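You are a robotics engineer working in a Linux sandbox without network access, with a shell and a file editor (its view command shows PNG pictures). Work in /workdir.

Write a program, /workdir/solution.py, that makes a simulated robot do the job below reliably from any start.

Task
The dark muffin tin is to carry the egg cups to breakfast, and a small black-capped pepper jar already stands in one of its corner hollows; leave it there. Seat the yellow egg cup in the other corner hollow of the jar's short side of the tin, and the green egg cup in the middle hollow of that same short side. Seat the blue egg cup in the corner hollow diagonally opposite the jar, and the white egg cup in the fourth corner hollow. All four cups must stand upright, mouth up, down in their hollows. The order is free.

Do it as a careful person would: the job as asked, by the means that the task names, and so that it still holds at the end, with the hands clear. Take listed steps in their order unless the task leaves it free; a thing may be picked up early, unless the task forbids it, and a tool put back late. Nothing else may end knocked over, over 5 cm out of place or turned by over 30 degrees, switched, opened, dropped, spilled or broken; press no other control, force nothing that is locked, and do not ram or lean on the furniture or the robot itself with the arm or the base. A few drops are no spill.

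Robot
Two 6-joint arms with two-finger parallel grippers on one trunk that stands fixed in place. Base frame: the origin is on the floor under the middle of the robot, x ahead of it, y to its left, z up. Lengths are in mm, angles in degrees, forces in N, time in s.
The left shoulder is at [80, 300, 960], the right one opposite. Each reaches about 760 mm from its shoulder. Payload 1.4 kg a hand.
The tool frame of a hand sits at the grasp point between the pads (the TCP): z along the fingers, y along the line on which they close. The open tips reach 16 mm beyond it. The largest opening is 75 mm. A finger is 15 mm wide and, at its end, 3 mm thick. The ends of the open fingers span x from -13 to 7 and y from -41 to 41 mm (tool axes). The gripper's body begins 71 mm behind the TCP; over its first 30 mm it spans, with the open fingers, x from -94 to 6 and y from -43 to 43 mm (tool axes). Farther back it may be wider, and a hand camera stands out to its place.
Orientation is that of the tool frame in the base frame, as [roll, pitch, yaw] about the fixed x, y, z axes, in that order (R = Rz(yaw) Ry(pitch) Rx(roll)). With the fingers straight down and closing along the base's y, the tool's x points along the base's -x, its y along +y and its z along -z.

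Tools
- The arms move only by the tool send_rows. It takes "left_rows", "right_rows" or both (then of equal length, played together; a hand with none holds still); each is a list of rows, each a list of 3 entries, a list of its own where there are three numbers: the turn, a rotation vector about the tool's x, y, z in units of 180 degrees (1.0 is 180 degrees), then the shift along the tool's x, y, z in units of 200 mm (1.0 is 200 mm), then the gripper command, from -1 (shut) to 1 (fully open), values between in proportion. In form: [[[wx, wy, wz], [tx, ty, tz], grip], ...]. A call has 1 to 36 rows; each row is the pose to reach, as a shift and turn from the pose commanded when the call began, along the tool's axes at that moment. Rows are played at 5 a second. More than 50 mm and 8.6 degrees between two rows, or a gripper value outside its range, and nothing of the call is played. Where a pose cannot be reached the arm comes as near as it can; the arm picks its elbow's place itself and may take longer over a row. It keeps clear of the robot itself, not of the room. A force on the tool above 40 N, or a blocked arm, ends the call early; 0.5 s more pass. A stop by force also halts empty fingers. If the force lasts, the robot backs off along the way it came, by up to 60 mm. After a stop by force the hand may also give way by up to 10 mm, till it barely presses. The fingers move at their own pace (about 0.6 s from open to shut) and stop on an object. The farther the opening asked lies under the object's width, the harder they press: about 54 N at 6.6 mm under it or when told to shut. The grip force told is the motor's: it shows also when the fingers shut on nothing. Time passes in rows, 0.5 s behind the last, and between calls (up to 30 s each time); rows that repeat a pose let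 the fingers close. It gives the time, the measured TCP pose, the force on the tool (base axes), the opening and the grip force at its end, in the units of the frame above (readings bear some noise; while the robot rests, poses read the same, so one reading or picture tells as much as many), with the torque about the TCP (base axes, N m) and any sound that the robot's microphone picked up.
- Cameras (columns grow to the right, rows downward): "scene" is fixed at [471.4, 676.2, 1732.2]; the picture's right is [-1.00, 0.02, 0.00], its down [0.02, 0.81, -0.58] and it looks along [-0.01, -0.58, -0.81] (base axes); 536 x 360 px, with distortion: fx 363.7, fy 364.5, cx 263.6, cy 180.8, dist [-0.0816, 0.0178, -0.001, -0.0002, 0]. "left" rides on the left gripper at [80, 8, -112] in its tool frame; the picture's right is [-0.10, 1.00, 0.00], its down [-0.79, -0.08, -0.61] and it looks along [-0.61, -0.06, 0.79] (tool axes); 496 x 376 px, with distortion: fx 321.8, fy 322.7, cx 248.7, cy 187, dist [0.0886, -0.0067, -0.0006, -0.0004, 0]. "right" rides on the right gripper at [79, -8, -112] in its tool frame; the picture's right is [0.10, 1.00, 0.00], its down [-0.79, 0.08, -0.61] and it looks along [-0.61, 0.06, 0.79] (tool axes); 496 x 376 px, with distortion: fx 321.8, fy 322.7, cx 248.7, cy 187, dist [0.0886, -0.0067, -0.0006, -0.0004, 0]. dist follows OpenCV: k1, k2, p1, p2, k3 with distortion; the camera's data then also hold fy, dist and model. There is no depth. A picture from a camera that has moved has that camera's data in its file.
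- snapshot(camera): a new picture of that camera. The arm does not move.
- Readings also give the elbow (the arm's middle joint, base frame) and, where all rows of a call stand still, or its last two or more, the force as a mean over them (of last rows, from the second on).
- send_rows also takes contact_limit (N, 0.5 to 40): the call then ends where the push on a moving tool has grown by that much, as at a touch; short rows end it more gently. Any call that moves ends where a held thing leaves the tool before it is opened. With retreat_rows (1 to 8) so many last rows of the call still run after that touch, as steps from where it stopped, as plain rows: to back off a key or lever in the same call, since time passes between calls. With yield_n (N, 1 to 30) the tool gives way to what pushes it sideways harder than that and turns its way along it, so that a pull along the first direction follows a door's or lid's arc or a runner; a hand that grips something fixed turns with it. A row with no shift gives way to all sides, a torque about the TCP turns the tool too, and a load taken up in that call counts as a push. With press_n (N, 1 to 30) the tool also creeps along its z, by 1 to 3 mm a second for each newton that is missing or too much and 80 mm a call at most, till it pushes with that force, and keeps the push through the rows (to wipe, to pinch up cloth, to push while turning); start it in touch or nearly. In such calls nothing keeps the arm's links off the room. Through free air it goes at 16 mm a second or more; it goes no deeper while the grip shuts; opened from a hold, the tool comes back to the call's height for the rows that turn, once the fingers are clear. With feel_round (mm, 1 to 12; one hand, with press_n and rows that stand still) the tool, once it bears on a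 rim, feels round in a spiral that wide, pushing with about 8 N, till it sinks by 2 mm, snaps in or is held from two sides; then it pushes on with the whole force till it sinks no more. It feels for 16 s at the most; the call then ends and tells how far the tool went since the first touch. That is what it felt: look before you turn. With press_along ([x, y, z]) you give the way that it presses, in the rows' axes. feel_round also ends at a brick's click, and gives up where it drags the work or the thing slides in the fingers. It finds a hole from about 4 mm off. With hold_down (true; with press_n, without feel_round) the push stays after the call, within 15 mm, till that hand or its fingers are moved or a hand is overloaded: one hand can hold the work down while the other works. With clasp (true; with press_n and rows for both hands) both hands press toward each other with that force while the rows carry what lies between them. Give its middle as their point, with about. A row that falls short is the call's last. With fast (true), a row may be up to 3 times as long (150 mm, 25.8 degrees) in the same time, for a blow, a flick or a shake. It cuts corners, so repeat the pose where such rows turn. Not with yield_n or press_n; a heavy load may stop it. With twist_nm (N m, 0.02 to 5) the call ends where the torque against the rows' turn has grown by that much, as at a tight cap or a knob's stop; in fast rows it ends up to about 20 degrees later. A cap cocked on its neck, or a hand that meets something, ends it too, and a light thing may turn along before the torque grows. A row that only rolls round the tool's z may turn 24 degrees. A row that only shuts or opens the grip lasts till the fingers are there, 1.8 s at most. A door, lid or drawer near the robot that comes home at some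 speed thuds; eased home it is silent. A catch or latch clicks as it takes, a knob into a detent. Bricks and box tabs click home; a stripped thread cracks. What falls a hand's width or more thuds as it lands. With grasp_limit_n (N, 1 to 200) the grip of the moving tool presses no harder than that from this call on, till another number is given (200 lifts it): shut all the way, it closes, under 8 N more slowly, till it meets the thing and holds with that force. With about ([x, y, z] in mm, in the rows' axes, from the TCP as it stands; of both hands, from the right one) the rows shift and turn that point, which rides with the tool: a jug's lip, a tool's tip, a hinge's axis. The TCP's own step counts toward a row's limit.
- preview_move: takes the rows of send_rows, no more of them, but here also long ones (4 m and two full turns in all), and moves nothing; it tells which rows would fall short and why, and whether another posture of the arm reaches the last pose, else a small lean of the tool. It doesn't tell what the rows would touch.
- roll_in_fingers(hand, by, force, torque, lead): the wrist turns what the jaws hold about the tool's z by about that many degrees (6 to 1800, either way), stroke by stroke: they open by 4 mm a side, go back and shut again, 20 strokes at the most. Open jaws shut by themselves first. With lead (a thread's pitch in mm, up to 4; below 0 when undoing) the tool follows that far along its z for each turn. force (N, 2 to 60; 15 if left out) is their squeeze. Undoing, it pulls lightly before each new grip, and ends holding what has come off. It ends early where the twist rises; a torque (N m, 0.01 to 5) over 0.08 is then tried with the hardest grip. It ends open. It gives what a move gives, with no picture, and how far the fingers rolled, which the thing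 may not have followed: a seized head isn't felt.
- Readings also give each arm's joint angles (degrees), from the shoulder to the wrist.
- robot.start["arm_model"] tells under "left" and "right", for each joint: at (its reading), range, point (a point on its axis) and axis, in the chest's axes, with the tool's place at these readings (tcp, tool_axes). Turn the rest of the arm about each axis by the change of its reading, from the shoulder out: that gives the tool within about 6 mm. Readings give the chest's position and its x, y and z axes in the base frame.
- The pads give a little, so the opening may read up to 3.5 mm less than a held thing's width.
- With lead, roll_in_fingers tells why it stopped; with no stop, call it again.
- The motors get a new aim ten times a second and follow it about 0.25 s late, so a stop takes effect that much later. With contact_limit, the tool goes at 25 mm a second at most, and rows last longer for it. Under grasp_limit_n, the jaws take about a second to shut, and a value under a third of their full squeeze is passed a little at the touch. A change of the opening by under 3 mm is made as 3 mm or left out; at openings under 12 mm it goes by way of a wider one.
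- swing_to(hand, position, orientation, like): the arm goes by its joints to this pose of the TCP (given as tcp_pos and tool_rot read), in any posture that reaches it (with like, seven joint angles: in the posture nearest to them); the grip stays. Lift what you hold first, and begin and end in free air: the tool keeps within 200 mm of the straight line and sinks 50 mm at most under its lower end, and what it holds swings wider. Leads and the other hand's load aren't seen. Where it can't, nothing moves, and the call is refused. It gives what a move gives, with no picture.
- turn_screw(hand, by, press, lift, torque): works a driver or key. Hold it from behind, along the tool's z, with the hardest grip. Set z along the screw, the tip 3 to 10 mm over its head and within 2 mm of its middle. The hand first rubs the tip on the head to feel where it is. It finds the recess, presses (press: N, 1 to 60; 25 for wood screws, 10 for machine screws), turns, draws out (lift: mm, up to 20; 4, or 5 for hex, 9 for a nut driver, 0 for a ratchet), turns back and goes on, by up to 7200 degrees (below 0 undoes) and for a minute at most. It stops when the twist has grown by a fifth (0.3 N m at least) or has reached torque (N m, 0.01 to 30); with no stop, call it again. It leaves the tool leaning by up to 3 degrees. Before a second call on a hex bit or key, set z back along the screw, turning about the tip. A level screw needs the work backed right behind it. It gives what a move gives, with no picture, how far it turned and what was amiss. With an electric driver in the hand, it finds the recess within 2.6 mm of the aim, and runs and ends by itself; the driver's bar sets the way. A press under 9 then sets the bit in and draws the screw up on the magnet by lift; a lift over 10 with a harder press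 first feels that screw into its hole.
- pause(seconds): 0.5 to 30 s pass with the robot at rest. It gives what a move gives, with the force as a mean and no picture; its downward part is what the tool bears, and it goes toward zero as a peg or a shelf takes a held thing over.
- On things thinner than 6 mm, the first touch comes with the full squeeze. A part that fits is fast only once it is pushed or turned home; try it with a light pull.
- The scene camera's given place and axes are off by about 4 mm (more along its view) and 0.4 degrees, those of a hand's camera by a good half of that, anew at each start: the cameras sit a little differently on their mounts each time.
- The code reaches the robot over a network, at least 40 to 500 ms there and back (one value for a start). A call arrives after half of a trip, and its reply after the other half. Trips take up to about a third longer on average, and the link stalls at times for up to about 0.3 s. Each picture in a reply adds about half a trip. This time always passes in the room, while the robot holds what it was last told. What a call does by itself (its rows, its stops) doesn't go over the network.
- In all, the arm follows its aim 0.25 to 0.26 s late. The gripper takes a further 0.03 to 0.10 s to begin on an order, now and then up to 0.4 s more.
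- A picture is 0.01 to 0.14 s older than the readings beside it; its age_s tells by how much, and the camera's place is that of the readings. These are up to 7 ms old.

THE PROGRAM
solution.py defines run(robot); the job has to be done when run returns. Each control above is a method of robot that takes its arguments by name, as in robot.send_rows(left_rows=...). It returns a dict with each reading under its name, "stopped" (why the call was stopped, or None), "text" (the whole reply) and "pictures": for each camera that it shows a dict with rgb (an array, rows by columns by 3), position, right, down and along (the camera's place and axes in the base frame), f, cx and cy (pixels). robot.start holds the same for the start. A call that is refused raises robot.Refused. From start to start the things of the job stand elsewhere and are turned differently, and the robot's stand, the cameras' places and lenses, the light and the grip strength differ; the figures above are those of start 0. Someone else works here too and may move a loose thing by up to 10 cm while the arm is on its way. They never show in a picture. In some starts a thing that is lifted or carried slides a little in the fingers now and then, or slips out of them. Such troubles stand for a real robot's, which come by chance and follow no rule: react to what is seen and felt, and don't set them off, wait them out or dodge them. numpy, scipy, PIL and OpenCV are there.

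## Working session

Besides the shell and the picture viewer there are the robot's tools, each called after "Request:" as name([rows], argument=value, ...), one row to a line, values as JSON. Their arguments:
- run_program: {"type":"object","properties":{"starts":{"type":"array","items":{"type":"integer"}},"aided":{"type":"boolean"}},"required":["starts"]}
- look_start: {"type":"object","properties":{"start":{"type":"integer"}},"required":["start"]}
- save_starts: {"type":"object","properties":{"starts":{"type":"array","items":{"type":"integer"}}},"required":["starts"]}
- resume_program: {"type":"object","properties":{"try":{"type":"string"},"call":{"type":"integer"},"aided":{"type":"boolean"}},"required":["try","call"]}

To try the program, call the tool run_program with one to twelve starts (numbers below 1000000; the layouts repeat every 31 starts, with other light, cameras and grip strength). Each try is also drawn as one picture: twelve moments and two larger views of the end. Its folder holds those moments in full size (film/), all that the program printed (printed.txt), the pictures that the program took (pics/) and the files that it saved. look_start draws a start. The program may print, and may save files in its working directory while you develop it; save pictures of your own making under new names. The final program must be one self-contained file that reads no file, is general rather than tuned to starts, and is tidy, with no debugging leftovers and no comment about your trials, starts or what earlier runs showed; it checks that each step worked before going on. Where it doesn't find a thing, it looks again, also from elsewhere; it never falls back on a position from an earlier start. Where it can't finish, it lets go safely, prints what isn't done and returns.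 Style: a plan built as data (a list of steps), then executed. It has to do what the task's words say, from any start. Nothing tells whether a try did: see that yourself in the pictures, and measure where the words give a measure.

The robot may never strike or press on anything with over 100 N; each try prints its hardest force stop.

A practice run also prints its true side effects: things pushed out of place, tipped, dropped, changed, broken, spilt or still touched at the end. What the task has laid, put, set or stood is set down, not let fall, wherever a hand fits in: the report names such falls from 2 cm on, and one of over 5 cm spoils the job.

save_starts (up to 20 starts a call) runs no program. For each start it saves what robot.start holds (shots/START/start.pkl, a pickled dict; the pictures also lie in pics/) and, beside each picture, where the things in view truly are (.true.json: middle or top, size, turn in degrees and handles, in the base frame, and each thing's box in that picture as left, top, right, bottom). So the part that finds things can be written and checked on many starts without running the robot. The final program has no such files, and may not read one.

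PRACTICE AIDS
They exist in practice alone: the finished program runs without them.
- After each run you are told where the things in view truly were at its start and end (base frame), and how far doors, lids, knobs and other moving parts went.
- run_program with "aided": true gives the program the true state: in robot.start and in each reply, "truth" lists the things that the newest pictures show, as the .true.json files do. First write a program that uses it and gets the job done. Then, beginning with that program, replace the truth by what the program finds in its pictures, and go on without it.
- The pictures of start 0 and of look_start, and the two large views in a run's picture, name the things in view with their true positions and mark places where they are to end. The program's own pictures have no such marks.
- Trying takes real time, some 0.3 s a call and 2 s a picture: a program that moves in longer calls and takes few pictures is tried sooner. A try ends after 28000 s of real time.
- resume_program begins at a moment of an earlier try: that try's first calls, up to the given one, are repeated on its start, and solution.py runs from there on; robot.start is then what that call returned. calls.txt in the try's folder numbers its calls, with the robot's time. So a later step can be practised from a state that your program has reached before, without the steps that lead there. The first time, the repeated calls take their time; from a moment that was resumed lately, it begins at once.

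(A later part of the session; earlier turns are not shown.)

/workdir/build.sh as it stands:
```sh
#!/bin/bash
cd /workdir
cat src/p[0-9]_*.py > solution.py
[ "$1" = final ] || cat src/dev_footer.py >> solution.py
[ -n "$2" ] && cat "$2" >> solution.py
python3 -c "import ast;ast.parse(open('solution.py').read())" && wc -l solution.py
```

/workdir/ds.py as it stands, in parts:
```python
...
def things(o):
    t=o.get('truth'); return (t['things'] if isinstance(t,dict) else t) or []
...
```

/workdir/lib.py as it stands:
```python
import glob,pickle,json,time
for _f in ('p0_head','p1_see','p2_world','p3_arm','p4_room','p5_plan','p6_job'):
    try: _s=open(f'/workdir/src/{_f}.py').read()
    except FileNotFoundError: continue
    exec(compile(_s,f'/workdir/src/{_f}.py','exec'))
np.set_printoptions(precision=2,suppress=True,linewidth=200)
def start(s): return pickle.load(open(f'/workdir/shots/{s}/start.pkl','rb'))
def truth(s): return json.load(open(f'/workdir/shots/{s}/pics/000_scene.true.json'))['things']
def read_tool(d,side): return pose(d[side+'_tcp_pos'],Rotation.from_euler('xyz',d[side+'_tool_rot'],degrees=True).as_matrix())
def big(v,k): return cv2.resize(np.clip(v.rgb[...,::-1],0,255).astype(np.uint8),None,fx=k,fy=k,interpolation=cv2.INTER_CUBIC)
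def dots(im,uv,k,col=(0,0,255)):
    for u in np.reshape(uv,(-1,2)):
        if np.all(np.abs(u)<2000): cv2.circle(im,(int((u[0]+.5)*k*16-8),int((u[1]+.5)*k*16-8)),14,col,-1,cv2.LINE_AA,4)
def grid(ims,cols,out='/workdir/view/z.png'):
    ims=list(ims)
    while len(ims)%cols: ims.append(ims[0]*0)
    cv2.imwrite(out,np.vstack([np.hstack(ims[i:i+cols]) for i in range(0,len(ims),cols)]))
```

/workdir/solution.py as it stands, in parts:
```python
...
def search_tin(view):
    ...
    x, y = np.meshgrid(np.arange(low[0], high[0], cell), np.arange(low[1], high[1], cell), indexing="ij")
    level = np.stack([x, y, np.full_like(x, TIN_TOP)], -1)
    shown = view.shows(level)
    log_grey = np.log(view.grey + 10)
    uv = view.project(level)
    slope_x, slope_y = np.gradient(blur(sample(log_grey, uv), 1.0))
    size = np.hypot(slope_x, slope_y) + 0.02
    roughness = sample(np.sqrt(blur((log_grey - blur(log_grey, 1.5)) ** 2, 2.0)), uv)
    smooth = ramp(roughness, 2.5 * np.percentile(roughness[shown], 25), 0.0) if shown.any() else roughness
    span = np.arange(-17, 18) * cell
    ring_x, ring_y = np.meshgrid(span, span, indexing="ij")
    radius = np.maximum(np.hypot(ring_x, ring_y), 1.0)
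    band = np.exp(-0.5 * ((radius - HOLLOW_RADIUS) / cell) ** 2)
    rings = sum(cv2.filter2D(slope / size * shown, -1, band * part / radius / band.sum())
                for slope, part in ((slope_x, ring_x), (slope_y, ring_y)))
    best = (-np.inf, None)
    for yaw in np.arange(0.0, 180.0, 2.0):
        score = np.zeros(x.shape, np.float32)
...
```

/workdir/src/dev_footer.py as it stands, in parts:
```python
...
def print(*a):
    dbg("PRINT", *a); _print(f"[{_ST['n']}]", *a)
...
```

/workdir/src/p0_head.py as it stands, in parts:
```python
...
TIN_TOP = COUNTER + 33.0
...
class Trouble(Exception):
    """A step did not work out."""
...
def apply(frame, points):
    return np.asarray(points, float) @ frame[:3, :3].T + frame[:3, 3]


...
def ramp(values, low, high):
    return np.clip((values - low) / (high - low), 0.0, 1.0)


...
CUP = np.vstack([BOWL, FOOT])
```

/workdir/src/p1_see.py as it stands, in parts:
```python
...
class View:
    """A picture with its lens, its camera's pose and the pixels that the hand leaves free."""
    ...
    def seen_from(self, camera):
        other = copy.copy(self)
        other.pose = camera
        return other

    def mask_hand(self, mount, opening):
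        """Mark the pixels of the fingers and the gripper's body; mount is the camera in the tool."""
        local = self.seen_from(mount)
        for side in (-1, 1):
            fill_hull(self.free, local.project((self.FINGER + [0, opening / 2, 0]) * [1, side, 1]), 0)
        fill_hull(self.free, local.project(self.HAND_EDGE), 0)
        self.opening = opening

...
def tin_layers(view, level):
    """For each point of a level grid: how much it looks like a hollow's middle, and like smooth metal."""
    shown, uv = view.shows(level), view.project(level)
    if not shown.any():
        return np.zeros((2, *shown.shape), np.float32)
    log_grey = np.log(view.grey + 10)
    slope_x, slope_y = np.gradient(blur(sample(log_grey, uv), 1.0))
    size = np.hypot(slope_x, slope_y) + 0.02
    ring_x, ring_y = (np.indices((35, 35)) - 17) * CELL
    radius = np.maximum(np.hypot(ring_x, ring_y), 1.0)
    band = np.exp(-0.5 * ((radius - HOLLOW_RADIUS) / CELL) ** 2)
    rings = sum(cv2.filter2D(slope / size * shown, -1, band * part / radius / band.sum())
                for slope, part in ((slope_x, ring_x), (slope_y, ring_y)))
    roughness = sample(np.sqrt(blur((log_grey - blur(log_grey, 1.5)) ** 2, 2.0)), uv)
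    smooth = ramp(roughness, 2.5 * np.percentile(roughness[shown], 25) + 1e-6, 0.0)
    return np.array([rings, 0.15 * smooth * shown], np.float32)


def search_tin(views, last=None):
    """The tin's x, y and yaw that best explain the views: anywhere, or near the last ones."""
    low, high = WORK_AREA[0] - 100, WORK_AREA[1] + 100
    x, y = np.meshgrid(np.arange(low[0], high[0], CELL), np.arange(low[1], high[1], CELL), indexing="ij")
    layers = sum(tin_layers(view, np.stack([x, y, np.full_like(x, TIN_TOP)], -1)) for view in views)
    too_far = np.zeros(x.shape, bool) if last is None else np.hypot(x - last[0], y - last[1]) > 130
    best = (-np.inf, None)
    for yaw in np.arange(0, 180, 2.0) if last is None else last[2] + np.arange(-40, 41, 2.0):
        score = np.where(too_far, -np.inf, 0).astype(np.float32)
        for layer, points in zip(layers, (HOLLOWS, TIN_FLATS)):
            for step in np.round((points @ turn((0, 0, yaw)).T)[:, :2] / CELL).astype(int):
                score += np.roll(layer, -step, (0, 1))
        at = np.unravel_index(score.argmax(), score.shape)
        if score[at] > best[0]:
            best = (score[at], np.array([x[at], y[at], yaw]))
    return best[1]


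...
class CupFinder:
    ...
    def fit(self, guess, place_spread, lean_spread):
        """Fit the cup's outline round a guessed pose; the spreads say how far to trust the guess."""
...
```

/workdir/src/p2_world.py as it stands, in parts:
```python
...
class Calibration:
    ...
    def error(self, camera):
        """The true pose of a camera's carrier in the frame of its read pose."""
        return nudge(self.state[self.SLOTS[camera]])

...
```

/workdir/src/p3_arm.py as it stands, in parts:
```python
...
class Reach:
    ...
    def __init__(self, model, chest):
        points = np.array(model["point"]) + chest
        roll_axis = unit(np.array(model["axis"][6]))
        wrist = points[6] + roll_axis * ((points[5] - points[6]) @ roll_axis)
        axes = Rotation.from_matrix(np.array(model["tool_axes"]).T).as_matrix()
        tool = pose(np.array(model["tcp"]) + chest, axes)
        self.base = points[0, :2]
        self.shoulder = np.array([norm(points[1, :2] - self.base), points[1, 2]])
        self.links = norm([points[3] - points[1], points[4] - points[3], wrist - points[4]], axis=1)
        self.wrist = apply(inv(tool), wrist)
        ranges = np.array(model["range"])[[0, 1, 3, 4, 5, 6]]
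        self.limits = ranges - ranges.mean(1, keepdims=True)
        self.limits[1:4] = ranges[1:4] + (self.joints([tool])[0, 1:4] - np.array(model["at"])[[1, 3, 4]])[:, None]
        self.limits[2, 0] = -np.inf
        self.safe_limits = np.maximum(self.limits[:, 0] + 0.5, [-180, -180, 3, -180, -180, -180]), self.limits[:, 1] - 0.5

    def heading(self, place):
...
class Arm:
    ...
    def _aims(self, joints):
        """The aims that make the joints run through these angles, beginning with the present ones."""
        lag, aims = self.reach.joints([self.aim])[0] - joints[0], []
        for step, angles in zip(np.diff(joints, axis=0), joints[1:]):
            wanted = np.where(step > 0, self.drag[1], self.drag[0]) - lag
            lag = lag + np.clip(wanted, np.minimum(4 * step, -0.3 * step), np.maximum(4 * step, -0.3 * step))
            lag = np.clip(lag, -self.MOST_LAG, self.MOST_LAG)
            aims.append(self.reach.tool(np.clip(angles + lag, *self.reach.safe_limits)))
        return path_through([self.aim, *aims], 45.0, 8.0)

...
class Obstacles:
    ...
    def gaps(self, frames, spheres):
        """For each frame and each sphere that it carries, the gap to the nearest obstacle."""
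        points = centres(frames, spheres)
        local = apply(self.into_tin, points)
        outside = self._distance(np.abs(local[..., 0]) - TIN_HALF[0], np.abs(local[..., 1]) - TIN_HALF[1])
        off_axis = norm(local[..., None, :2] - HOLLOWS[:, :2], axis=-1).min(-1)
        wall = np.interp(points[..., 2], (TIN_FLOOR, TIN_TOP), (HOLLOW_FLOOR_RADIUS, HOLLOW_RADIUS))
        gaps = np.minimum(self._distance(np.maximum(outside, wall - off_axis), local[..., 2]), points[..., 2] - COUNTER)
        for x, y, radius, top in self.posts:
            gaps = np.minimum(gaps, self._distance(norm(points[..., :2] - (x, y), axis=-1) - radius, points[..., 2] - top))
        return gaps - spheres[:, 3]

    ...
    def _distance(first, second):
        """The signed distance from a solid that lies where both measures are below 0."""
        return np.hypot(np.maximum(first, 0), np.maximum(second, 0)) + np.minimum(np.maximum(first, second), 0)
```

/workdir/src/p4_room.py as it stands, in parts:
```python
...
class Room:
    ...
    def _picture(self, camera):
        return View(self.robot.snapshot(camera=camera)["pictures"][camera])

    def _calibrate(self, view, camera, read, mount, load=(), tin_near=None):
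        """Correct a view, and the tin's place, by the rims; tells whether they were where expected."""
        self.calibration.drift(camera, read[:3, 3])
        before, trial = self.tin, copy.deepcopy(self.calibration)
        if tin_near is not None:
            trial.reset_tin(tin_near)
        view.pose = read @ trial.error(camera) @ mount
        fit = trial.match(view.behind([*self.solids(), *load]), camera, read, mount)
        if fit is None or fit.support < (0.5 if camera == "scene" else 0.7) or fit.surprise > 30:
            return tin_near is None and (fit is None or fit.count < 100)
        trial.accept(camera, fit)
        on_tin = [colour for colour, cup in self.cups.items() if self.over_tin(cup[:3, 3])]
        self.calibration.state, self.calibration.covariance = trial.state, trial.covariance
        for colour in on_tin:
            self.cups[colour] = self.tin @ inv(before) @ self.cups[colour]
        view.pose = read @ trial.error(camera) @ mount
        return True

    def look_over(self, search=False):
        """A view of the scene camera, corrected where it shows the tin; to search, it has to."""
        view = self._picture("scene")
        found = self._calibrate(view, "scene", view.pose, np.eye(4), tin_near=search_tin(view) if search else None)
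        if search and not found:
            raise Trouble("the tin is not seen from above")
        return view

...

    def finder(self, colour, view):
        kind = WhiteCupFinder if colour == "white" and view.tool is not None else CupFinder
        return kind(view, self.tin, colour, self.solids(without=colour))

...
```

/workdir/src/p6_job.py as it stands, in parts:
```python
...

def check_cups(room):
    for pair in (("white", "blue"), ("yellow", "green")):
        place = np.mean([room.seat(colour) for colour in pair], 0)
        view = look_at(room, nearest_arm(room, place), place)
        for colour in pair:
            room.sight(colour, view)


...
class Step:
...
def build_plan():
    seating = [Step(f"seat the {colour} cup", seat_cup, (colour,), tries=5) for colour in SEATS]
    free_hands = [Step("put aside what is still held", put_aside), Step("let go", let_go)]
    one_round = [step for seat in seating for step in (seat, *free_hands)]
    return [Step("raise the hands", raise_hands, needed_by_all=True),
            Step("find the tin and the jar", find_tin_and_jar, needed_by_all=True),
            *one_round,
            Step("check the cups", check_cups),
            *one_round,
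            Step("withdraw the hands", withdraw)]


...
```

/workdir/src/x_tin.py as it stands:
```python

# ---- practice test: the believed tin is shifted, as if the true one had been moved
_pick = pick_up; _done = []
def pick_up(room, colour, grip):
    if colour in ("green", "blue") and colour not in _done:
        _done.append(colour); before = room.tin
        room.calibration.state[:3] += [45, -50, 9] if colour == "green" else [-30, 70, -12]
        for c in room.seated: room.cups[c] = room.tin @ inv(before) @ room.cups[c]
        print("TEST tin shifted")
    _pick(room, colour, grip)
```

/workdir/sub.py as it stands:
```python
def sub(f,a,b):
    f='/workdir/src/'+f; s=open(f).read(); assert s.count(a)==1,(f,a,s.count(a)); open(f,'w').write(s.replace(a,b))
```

```bash
cd /workdir && python3 - <<'E'
from sub import sub
sub('p1_see.py','''    if not shown.any():
        return np.zeros((2, *shown.shape), np.float32)
''','')
sub('p1_see.py','''    smooth = ramp(roughness, 2.5 * np.percentile(roughness[shown], 25) + 1e-6, 0.0)
    return np.array([rings, 0.15 * smooth * shown], np.float32)''','''    smooth = ramp(roughness, 2.5 * np.percentile(roughness[shown], 25), 0.0)
    return rings, 0.15 * smooth * shown''')
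sub('p1_see.py','''def search_tin(views, last=None):
    """The tin's x, y and yaw that best explain the views: anywhere, or near the last ones."""''','''def search_tin(view, last=None):
    """The tin's x, y and yaw that best explain a view from above: anywhere, or near the last ones."""''')
sub('p1_see.py','''    layers = sum(tin_layers(view, np.stack([x, y, np.full_like(x, TIN_TOP)], -1)) for view in views)''','''    layers = tin_layers(view, np.stack([x, y, np.full_like(x, TIN_TOP)], -1))''')
s=open('src/p4_room.py').read()
a=s.index('    def look_over('); b=s.index('    def finder(')
s=s[:a]+'''    def _search(self, view, last=None):
        return search_tin(view.seen_from(view.pose @ self.calibration.error("scene")), last)

    def look_over(self, search=False):
        """A view of the scene camera, corrected where it shows the tin; to search, it has to."""
        view = self._picture("scene")
        found = self._calibrate(view, "scene", view.pose, np.eye(4), tin_near=self._search(view) if search else None)
        if search and not found:
            raise Trouble("the tin is not seen from above")
        return view

    def look(self, arm):
        """A corrected view of a hand's camera; if the tin has shifted, it is found again from above."""
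        view = self._picture(arm.side)
        arm.read = view.pose @ inv(arm.given_mount)
        view.mask_hand(arm.mount, arm.opening)
        view.tool = arm.tool
        load = [apply(arm.tool @ arm.held, CUP)] if arm.load else []

        def matches(tin_near=None):
            return self._calibrate(view, arm.side, arm.read, arm.mount, load, tin_near)

        if not (matches() or matches(self._search(self._picture("scene"), self.calibration.state[:3]))):
            raise Trouble("the tin is not where it was")
        view.tool = arm.tool
        return view

'''+s[b:]
open('src/p4_room.py','w').write(s)
sub('p6_job.py','''def check_cups(room):
''','''def check_tin(room):
    room.look_over(search=True)


def check_cups(room):
''')
sub('p6_job.py','''            Step("check the cups", check_cups),
''','''            Step("clear the view", withdraw),
            Step("check the tin", check_tin),
            Step("check the cups", check_cups),
''')
E
cat > t_search.py <<'E'
from ds import *
import sys, multiprocessing as mp
def one(run):
    st,L=runlog.load(run); jar=np.array([x for x in things(st) if x['name']=='pepper jar'][0]['centre']); true=np.r_[jar[:2]-[83,120],90]
    out=[]
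    for n,(name,kw,o) in enumerate(L,1):
        if name=='snapshot' and kw['camera']=='scene' and n>5:
            v=View(o['pictures']['scene']); out.append(f"{run}:{n} {search_tin(v,true+[45,-50,9])-true}")
    return out
runs=sorted(os.path.basename(r) for q in ('008','009','010','012','013') for r in glob.glob(f'runs/{q}*'))
with mp.Pool(2) as P: print('\n'.join(sum(P.map(one,runs),[])))
E
python3 t_search.py; grep -h "match" runs/009*/debug.txt runs/012*/debug.txt | awk '{c=$4; s=$6; n=$8; x=$10; if (c!="scene" && n>=100) print s, x}' | python3 -c "
import sys,numpy as np
a=np.array([l.split() for l in sys.stdin],float); print(len(a),np.percentile(a[:,0],[0,.5,1,5,25,50]),np.percentile(a[:,1],[50,90,99,100]))"
```

```text
010_start0:154 [  0.  -12.5   1. ]
010_start0:232 [  0.  -12.5   1. ]
010_start0:244 [  0.  -12.5   1. ]
010_start0:256 [  0.  -12.5   1. ]
010_start0:268 [  0.  -12.5   1. ]
010_start19:27 [-2.5  5.  -1. ]
010_start19:42 [-2.5  5.  -1. ]
010_start19:57 [-2.5  5.  -1. ]
010_start19:72 [-2.5  5.  -1. ]
010_start19:214 [ 0.  5. -1.]
010_start19:229 [ 0.  5. -1.]
010_start19:244 [ 0.  5. -1.]
010_start19:259 [ 0.  5. -1.]
010_start19:274 [ 0.  5. -1.]
012_start18:92 [ 5.   7.5 -1. ]
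012_start19:105 [ 0.  5. -1.]
013_start21:43 [-17.5  -7.5   1. ]
013_start21:46 [-22.5  -7.5  -1. ]
013_start21:63 [-20.   -7.5  -1. ]
013_start21:87 [-20.   -7.5  -1. ]
013_start21:101 [-20.   -7.5  -1. ]
013_start22:42 [  7.5 -10.   -1. ]
013_start22:45 [  7.5 -10.   -1. ]
013_start22:90 [ 10.  -12.5   1. ]
013_start23:46 [-10.  15.   1.]
013_start23:91 [-10.  15.   1.]
487 [0.74 0.75 0.76 0.8  0.87 0.92] [ 1.    6.   13.28 20.  ]
```

```bash
cd /workdir && python3 - <<'E'
from sub import sub
sub('p4_room.py','''        if fit is None or fit.support < (0.5 if camera == "scene" else 0.7) or fit.surprise > 30:
''','''        least_support = 0.7 if camera != "scene" and tin_near is None else 0.5
        if fit is None or fit.support < least_support or fit.surprise > 30:
''')
E
./build.sh dev src/x_tin.py
```

```text
1653 solution.py
```

Request:
run_program(starts=[21,24,25], aided=true)

```text
start 21: the program ran to its end; ended at 151 s after 105 calls; force stops 0; side effects: none; picture: runs/014_start21/film.png
truly, at the start (base frame, mm): egg cup middle [413.0, -316.0, 917.0], turned -34.0 degrees; muffin tin top [593.0, -190.0, 899.0], turned -90.0 degrees; egg cup middle [622.0, 162.0, 917.0], turned 56.0 degrees; muffin tin top [510.0, 50.0, 899.0], turned -90.0 degrees; egg cup middle [459.0, 157.0, 917.0], turned -137.0 degrees; muffin tin top [427.0, 50.0, 899.0], turned -90.0 degrees; egg cup middle [572.0, -303.0, 917.0], turned -56.0 degrees; muffin tin top [427.0, -190.0, 899.0], turned -90.0 degrees; probe thermometer middle [452.0, -631.0, 904.0], turned -160.0 degrees; top utensil drawer middle [545.0, -455.0, 796.0], slid to 0.0 (shut 0.0, open 410.0); top cutlery drawer middle [545.0, 125.0, 796.0], slid to 0.0 (shut 0.0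, open 410.0); kettle switch middle [653.0, -388.0, 933.0], turned to 0.0 degrees (shut 0.0, open 14.0); pepper jar middle [593.0, 50.0, 941.0], turned -90.0 degrees; muffin tin middle [510.0, -70.0, 911.0], turned -90.0 degrees; middle utensil drawer middle [520.0, -455.0, 588.0], slid to 0.0 (shut 0.0, open 410.0); middle cutlery drawer middle [520.0, 125.0, 588.0], slid to 0.0 (shut 0.0, open 410.0)
truly, at the end (base frame, mm): egg cup middle [595.0, -190.0, 921.0], turned -20.0 degrees; muffin tin top [593.0, -190.0, 899.0], turned -90.0 degrees; egg cup middle [509.0, 51.0, 921.0], turned 28.0 degrees; muffin tin top [510.0, 50.0, 899.0], turned -90.0 degrees; egg cup middle [426.0, 49.0, 921.0], turned -154.0 degrees; muffin tin top [427.0, 50.0, 899.0], turned -90.0 degrees; egg cup middle [426.0, -190.0, 921.0], turned -23.0 degrees; muffin tin top [427.0, -190.0, 899.0], turned -90.0 degrees; probe thermometer middle [452.0, -631.0, 904.0], turned -160.0 degrees; top utensil drawer middle [545.0, -455.0, 796.0], slid to 0.0 (shut 0.0, open 410.0); kettle switch middle [653.0, -388.0, 933.0], turned to 0.0 degrees (shut 0.0, open 14.0); muffin tin middle [510.0, -70.0, 911.0], turned -90.0 degrees; sink plug middle [500.0, 550.0, 713.0], turned -90.0 degrees
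truly, parts that move: top utensil drawer slides from 0 (shut) to 410 (open) mm: 0 at the start, 0 to 0 on the way, 0 at the end; top cutlery drawer slides from 0 (shut) to 410 (open) mm: 0 at the start, 0 to 0 on the way, 0 at the end; kettle switch turns from 0 (shut) to 14 (open) degrees: 0 at the start, 0 to 0 on the way, 0 at the end; middle utensil drawer slides from 0 (shut) to 410 (open) mm: 0 at the start, 0 to 0 on the way, 0 at the end; middle cutlery drawer slides from 0 (shut) to 410 (open) mm: 0 at the start, 0 to 0 on the way, 0 at the end; thermometer button slides from 0 (shut) to 5 (open) mm: -0 at the start, -0 to -0 on the way, -0 at the end; kettle lid turns from 0 (shut) to 82 (open) degrees: -0 at the start, -0 to -0 on the way, -0 at the end
[29] TEST tin shifted
[74] TEST tin shifted
[105] All four cups are seated.

start 24: the program ran to its end; ended at 169 s after 116 calls; force stops 0; side effects: none; picture: runs/014_start24/film.png
truly, at the start (base frame, mm): egg cup middle [570.0, -325.0, 917.0], turned -30.0 degrees; muffin tin top [643.0, -190.0, 899.0], turned -90.0 degrees; egg cup middle [586.0, 168.0, 917.0], turned -100.0 degrees; muffin tin top [560.0, 50.0, 899.0], turned -90.0 degrees; egg cup middle [459.0, 152.0, 917.0], turned -155.0 degrees; muffin tin top [477.0, 50.0, 899.0], turned -90.0 degrees; egg cup middle [667.0, -309.0, 917.0], turned -100.0 degrees; muffin tin top [477.0, -190.0, 899.0], turned -90.0 degrees; probe thermometer middle [502.0, -631.0, 904.0], turned -160.0 degrees; top utensil drawer middle [595.0, -455.0, 796.0], slid to 0.0 (shut 0.0, open 410.0); muffin tin middle [560.0, -70.0, 911.0], turned -90.0 degrees; top cutlery drawer middle [595.0, 125.0, 796.0], slid to 0.0 (shut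 0.0, open 410.0); kettle switch middle [703.0, -388.0, 933.0], turned to 0.0 degrees (shut 0.0, open 14.0); pepper jar middle [643.0, 50.0, 941.0], turned -90.0 degrees; middle utensil drawer middle [570.0, -455.0, 588.0], slid to 0.0 (shut 0.0, open 410.0); middle cutlery drawer middle [570.0, 125.0, 588.0], slid to 0.0 (shut 0.0, open 410.0)
truly, at the end (base frame, mm): egg cup middle [644.0, -188.0, 921.0], turned -3.0 degrees; muffin tin top [643.0, -190.0, 899.0], turned -90.0 degrees; egg cup middle [560.0, 51.0, 921.0], turned -119.0 degrees; muffin tin top [560.0, 50.0, 899.0], turned -90.0 degrees; egg cup middle [475.0, 52.0, 921.0], turned -177.0 degrees; muffin tin top [477.0, 50.0, 899.0], turned -90.0 degrees; egg cup middle [475.0, -191.0, 921.0], turned -69.0 degrees; muffin tin top [476.0, -190.0, 899.0], turned -90.0 degrees; thermometer button middle [466.0, -532.0, 917.0], slid to -0.0 (shut 0.0, open 5.0); probe thermometer middle [502.0, -631.0, 904.0], turned -160.0 degrees; top utensil drawer middle [595.0, -455.0, 796.0], slid to 0.0 (shut 0.0, open 410.0)
truly, parts that move: top utensil drawer slides from 0 (shut) to 410 (open) mm: 0 at the start, 0 to 0 on the way, 0 at the end; top cutlery drawer slides from 0 (shut) to 410 (open) mm: 0 at the start, 0 to 0 on the way, 0 at the end; kettle switch turns from 0 (shut) to 14 (open) degrees: 0 at the start, 0 to 0 on the way, 0 at the end; middle utensil drawer slides from 0 (shut) to 410 (open) mm: 0 at the start, 0 to 0 on the way, 0 at the end; middle cutlery drawer slides from 0 (shut) to 410 (open) mm: 0 at the start, 0 to 0 on the way, 0 at the end; compost bucket handle turns from 0 (shut) to 170 (open) degrees: -0 at the start, -0 to -0 on the way, -0 at the end; kettle lid turns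 from 0 (shut) to 82 (open) degrees: -0 at the start, -0 to -0 on the way, -0 at the end; thermometer button slides from 0 (shut) to 5 (open) mm: -0 at the start, -0 to -0 on the way, -0 at the end
[28] TEST tin shifted
[61] seat the white cup: the right arm stopped in row 5 (right hand): the held thing left the tool; the commanded pose is now the measured one
[86] TEST tin shifted
[116] All four cups are seated.

start 25: the program ran to its end; ended at 189 s after 106 calls; force stops 0; side effects: none; picture: runs/014_start25/film.png
truly, at the start (base frame, mm): egg cup middle [507.0, -202.0, 917.0], turned 91.0 degrees; muffin tin top [643.0, -90.0, 899.0], turned -90.0 degrees; egg cup middle [596.0, 270.0, 917.0], turned 176.0 degrees; muffin tin top [560.0, 150.0, 899.0], turned -90.0 degrees; egg cup middle [522.0, 272.0, 917.0], turned -148.0 degrees; muffin tin top [477.0, 150.0, 899.0], turned -90.0 degrees; egg cup middle [620.0, -188.0, 917.0], turned -49.0 degrees; muffin tin top [477.0, -90.0, 899.0], turned -90.0 degrees; thermometer button middle [466.0, -432.0, 917.0], slid to -0.0 (shut 0.0, open 5.0); probe thermometer middle [502.0, -531.0, 904.0], turned -160.0 degrees; top utensil drawer middle [595.0, -355.0, 796.0], slid to 0.0 (shut 0.0, open 410.0); top cutlery drawer middle [595.0, 225.0, 796.0], slid to 0.0 (shut 0.0, open 410.0); muffin tin middle [560.0, 30.0, 911.0], turned -90.0 degrees; pepper jar middle [643.0, 150.0, 941.0], turned -90.0 degrees; middle utensil drawer middle [570.0, -355.0, 588.0], slid to 0.0 (shut 0.0, open 410.0); kettle switch middle [703.0, -288.0, 933.0], turned to 0.0 degrees (shut 0.0, open 14.0)
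truly, at the end (base frame, mm): egg cup middle [645.0, -89.0, 921.0], turned 96.0 degrees; muffin tin top [643.0, -90.0, 899.0], turned -90.0 degrees; egg cup middle [559.0, 151.0, 921.0], turned 162.0 degrees; muffin tin top [560.0, 150.0, 899.0], turned -90.0 degrees; egg cup middle [477.0, 149.0, 921.0], turned -163.0 degrees; muffin tin top [477.0, 150.0, 899.0], turned -90.0 degrees; egg cup middle [476.0, -91.0, 921.0], turned -20.0 degrees; muffin tin top [477.0, -90.0, 899.0], turned -90.0 degrees; thermometer button middle [466.0, -432.0, 917.0], slid to -0.0 (shut 0.0, open 5.0); probe thermometer middle [502.0, -531.0, 904.0], turned -160.0 degrees; cooker front left knob middle [380.0, -720.0, 857.0], turned to 180.0 degrees (shut 180.0, open 0.0); top utensil drawer middle [595.0, -355.0, 796.0], slid to 0.0 (shut 0.0, open 410.0); top cutlery drawer middle [595.0, 225.0, 796.0], slid to 0.0 (shut 0.0, open 410.0)
truly, parts that move: thermometer button slides from 0 (shut) to 5 (open) mm: -0 at the start, -0 to -0 on the way, -0 at the end; top utensil drawer slides from 0 (shut) to 410 (open) mm: 0 at the start, 0 to 0 on the way, 0 at the end; top cutlery drawer slides from 0 (shut) to 410 (open) mm: 0 at the start, 0 to 0 on the way, 0 at the end; middle utensil drawer slides from 0 (shut) to 410 (open) mm: 0 at the start, 0 to 0 on the way, 0 at the end; kettle switch turns from 0 (shut) to 14 (open) degrees: 0 at the start, 0 to 0 on the way, 0 at the end; middle cutlery drawer slides from 0 (shut) to 410 (open) mm: 0 at the start, 0 to 0 on the way, 0 at the end; compost bucket handle turns from 0 (shut) to 170 (open) degrees: -0 at the start, -0 to -0 on the way, -0 at the end; kettle lid turns from 0 (shut) to 82 (open) degrees: -0 at the start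, -0 to -0 on the way, -0 at the end
[30] TEST tin shifted
[77] TEST tin shifted
[106] All four cups are seated.
```

```bash
cd /workdir && grep -B8 -A12 "PRINT.*left the tool" runs/014_start24/debug.txt | cut -c1-200; ./build.sh final; python3 -m pyflakes solution.py 2>&1 | head; awk 'length>120{print FILENAME": "FNR": "length}' solution.py; python3 - <<'E'
import ast,re
s=open('/workdir/solution.py').read(); t=ast.parse(s)
names=set()
for n in ast.walk(t):
    if isinstance(n,(ast.FunctionDef,ast.ClassDef)): names.add(n.name)
    if isinstance(n,ast.Name) and isinstance(n.ctx,ast.Store): names.add(n.id)
    if isinstance(n,ast.Attribute) and isinstance(n.ctx,ast.Store): names.add(n.attr)
    if isinstance(n,(ast.Import,ast.ImportFrom)): names|={a.asname or a.name for a in n.names}
print('used once:',[n for n in names if len(re.findall(r'\b'+n+r'\b',s))<2])
E
```

```text
[55 t80] match right sup 1.00 n 102 x2 2 tin [560.5 -68.7 -89.4] err [-3.4 -0.3 -1.4 -0.1 -1.   1.9]
[55 t80]   sight white True [ 573.6 -323.9  917.9] lean 0 score 0.97 true [570.0, -325.0, 917.0] tilt 0 err [3.6 1.1 0.9] 
[56 t81] play r 4 tool [ 554.9 -321.7  955.9] p 45.3 lag [ 4.1 -3.   0.7] w 62.0 F [-5.8, 1.1, -1.2] 0.1 miss [1.1 0.6 2.9]
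[57 t81] match right sup 0.98 n 59 x2 4 tin [560.8 -69.1 -89.6] err [-2.8  0.6 -2.5 -0.  -0.9  2. ]
[57 t81]   sight white True [ 572.3 -325.9  918. ] lean 0 score 0.96 true [570.0, -325.0, 917.0] tilt 0 err [ 2.3 -0.9  1. ] 
[58 t83] play r 4 tool [ 568.6 -325.4  939.3] p 45.4 lag [ 4.  -1.6 -0.1] w 62.0 F [-8.5, 1.2, -0.9] 0.0 miss [0.6 0.2 1.7]
[59 t83]   sight white True [ 572.1 -325.9  917.9] lean 0 score 0.95 true [570.0, -325.0, 917.0] tilt 0 err [ 2.1 -0.9  0.9] 
[60 t85] play r 2 tool [ 570.6 -325.3  939.9] p 45.8 lag [ 2.  -1.7 -0.7] w 44.6 F [-4.4, 0.0, 0.1] 24.0
[61 t88] PRINT seat the white cup: the right arm stopped in row 5 (right hand): the held thing left the tool; the commanded pose is now the measured one
[62 t89] play r 2 tool [ 569.9 -326.3  979.7] p 45.3 lag [ 0.  -0.1 -0.1] w 51.5 F [-0.1, -0.5, 0.1] 0.1
[63 t92] play r 8 tool [ 422.7 -319.9 1041.5] p 17.8 lag [-0.7  0.3  4.1] w 51.5 F [-0.3, 0.8, -2.9] 0.1 miss [-0.9 -1.   1.5]
[64 t93] play r 2 tool [ 422.  -319.9 1043. ] p 17.7 lag [-0.   0.3  2.6] w 62.5 F [-1.4, -0.1, -2.2] 0.1
[65 t93] match right sup 0.82 n 218 x2 1 tin [561.6 -69.3 -89.7] err [-3.1  0.1 -1.1  0.4 -1.   1.7]
[65 t93]   sight white True [ 568.2 -340.2  916.9] lean 0 score 0.95 true [563.0, -341.0, 917.0] tilt 0 err [ 5.2  0.8 -0.1] 
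[65 t93]   sight blue True [ 671.4 -307.4  917.4] lean 0 score 0.89 true [667.0, -309.0, 917.0] tilt 0 err [4.4 1.6 0.4] 
[65 t93] GRIP right cost 2.7 pitch 45.0 open 62.0 joints [-4.4 23.  82.1 30.  -0.5 -0.4]
[66 t96] play r 8 tool [ 524.7 -334.5  972.1] p 44.7 lag [-0.4 -2.1 -4.4] w 62.5 F [0.1, 0.4, 2.2] 0.0 miss [-0.5  1.9 -3.2]
[67 t96] match right sup 1.00 n 77 x2 2 tin [562.6 -69.5 -89.8] err [-3.8  1.  -1.9  0.2 -1.   1.9]
[67 t96]   sight white True [ 566.4 -341.   918.2] lean 0 score 0.97 true [563.0, -341.0, 917.0] tilt 0 err [ 3.4 -0.   1.2] 
[68 t98] play r 4 tool [ 546.7 -338.3  953.9] p 45.0 lag [ 3.4 -3.5  0. ] w 62.5 F [-4.7, 0.6, -0.6] 0.2 miss [0.1 1.  0.6]
[69 t98] match right sup 1.00 n 45 x2 0 tin [562.6 -69.6 -89.8] err [-3.6  1.1 -1.8  0.1 -1.   2. ]
1584 solution.py
python3.13: No module named pyflakes
solution.py: 722: 122
solution.py: 894: 123
used once: []
```

```bash
cd /workdir && python3 - <<'E'
from sub import sub
sub('p3_arm.py','''        self.safe_limits = np.maximum(self.limits[:, 0] + 0.5, [-180, -180, 3, -180, -180, -180]), self.limits[:, 1] - 0.5
''','''        self.safe_limits = self.limits + [0.5, -0.5]
        self.safe_limits[2, 0] = 3.0
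''')
sub('p3_arm.py','*self.reach.safe_limits)','*self.reach.safe_limits.T)')
sub('p3_arm.py','''            gaps = np.minimum(gaps, self._distance(norm(points[..., :2] - (x, y), axis=-1) - radius, points[..., 2] - top))
''','''            beside = norm(points[..., :2] - (x, y), axis=-1) - radius
            gaps = np.minimum(gaps, self._distance(beside, points[..., 2] - top))
''')
import glob
for f in sorted(glob.glob('src/p[0-9]_*.py')):
    s=open(f).read().strip('\n')+'\n'
    open(f,'w').write(s if 'p0_' in f else '\n\n'+s)
E
./build.sh && grep -n -B3 "^# -----" solution.py | grep -c '^[0-9]*-$'; grep -c "^# -----" solution.py; python3 t_plan.py | head -3
```

```text
1645 solution.py
25
13
 0 | y l c 1.0 p18/18 o62 r -1/ -0 g 28/ 5,78 | g l c 3.9 p51/51 o62 r  1/ -0 g  4/ 5,14 | w l c 3.5 p51/51 o62 r -1/ -2 g 19/ 5, 8 | b r c 3.2 p51/51 o62 r  1/ -1 g 14/ 5,40 2.2s
 0 | y l c 1.0 p18/18 o62 r -1/ -0 g 28/ 5,78 | g l c 8.6 p62/62 o62 r -0/ -0 g  9/ 6,10 | w l c 3.5 p51/51 o62 r -1/ -2 g 19/ 5, 8 | b r c 3.2 p51/51 o62 r  1/ -1 g 14/ 5,40 2.2s
 1 | y l c 1.0 p18/18 o62 r -0/  2 g 24/ 5,78 | g l c 5.0 p48/48 o62 r-25/ -1 g  4/ 5,16 | w r c 2.4 p39/39 o62 r -2/ -1 g 27/ 6,37 | b r c 1.7 p30/30 o62 r -0/  0 g 24/ 5,71 2.7s
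```

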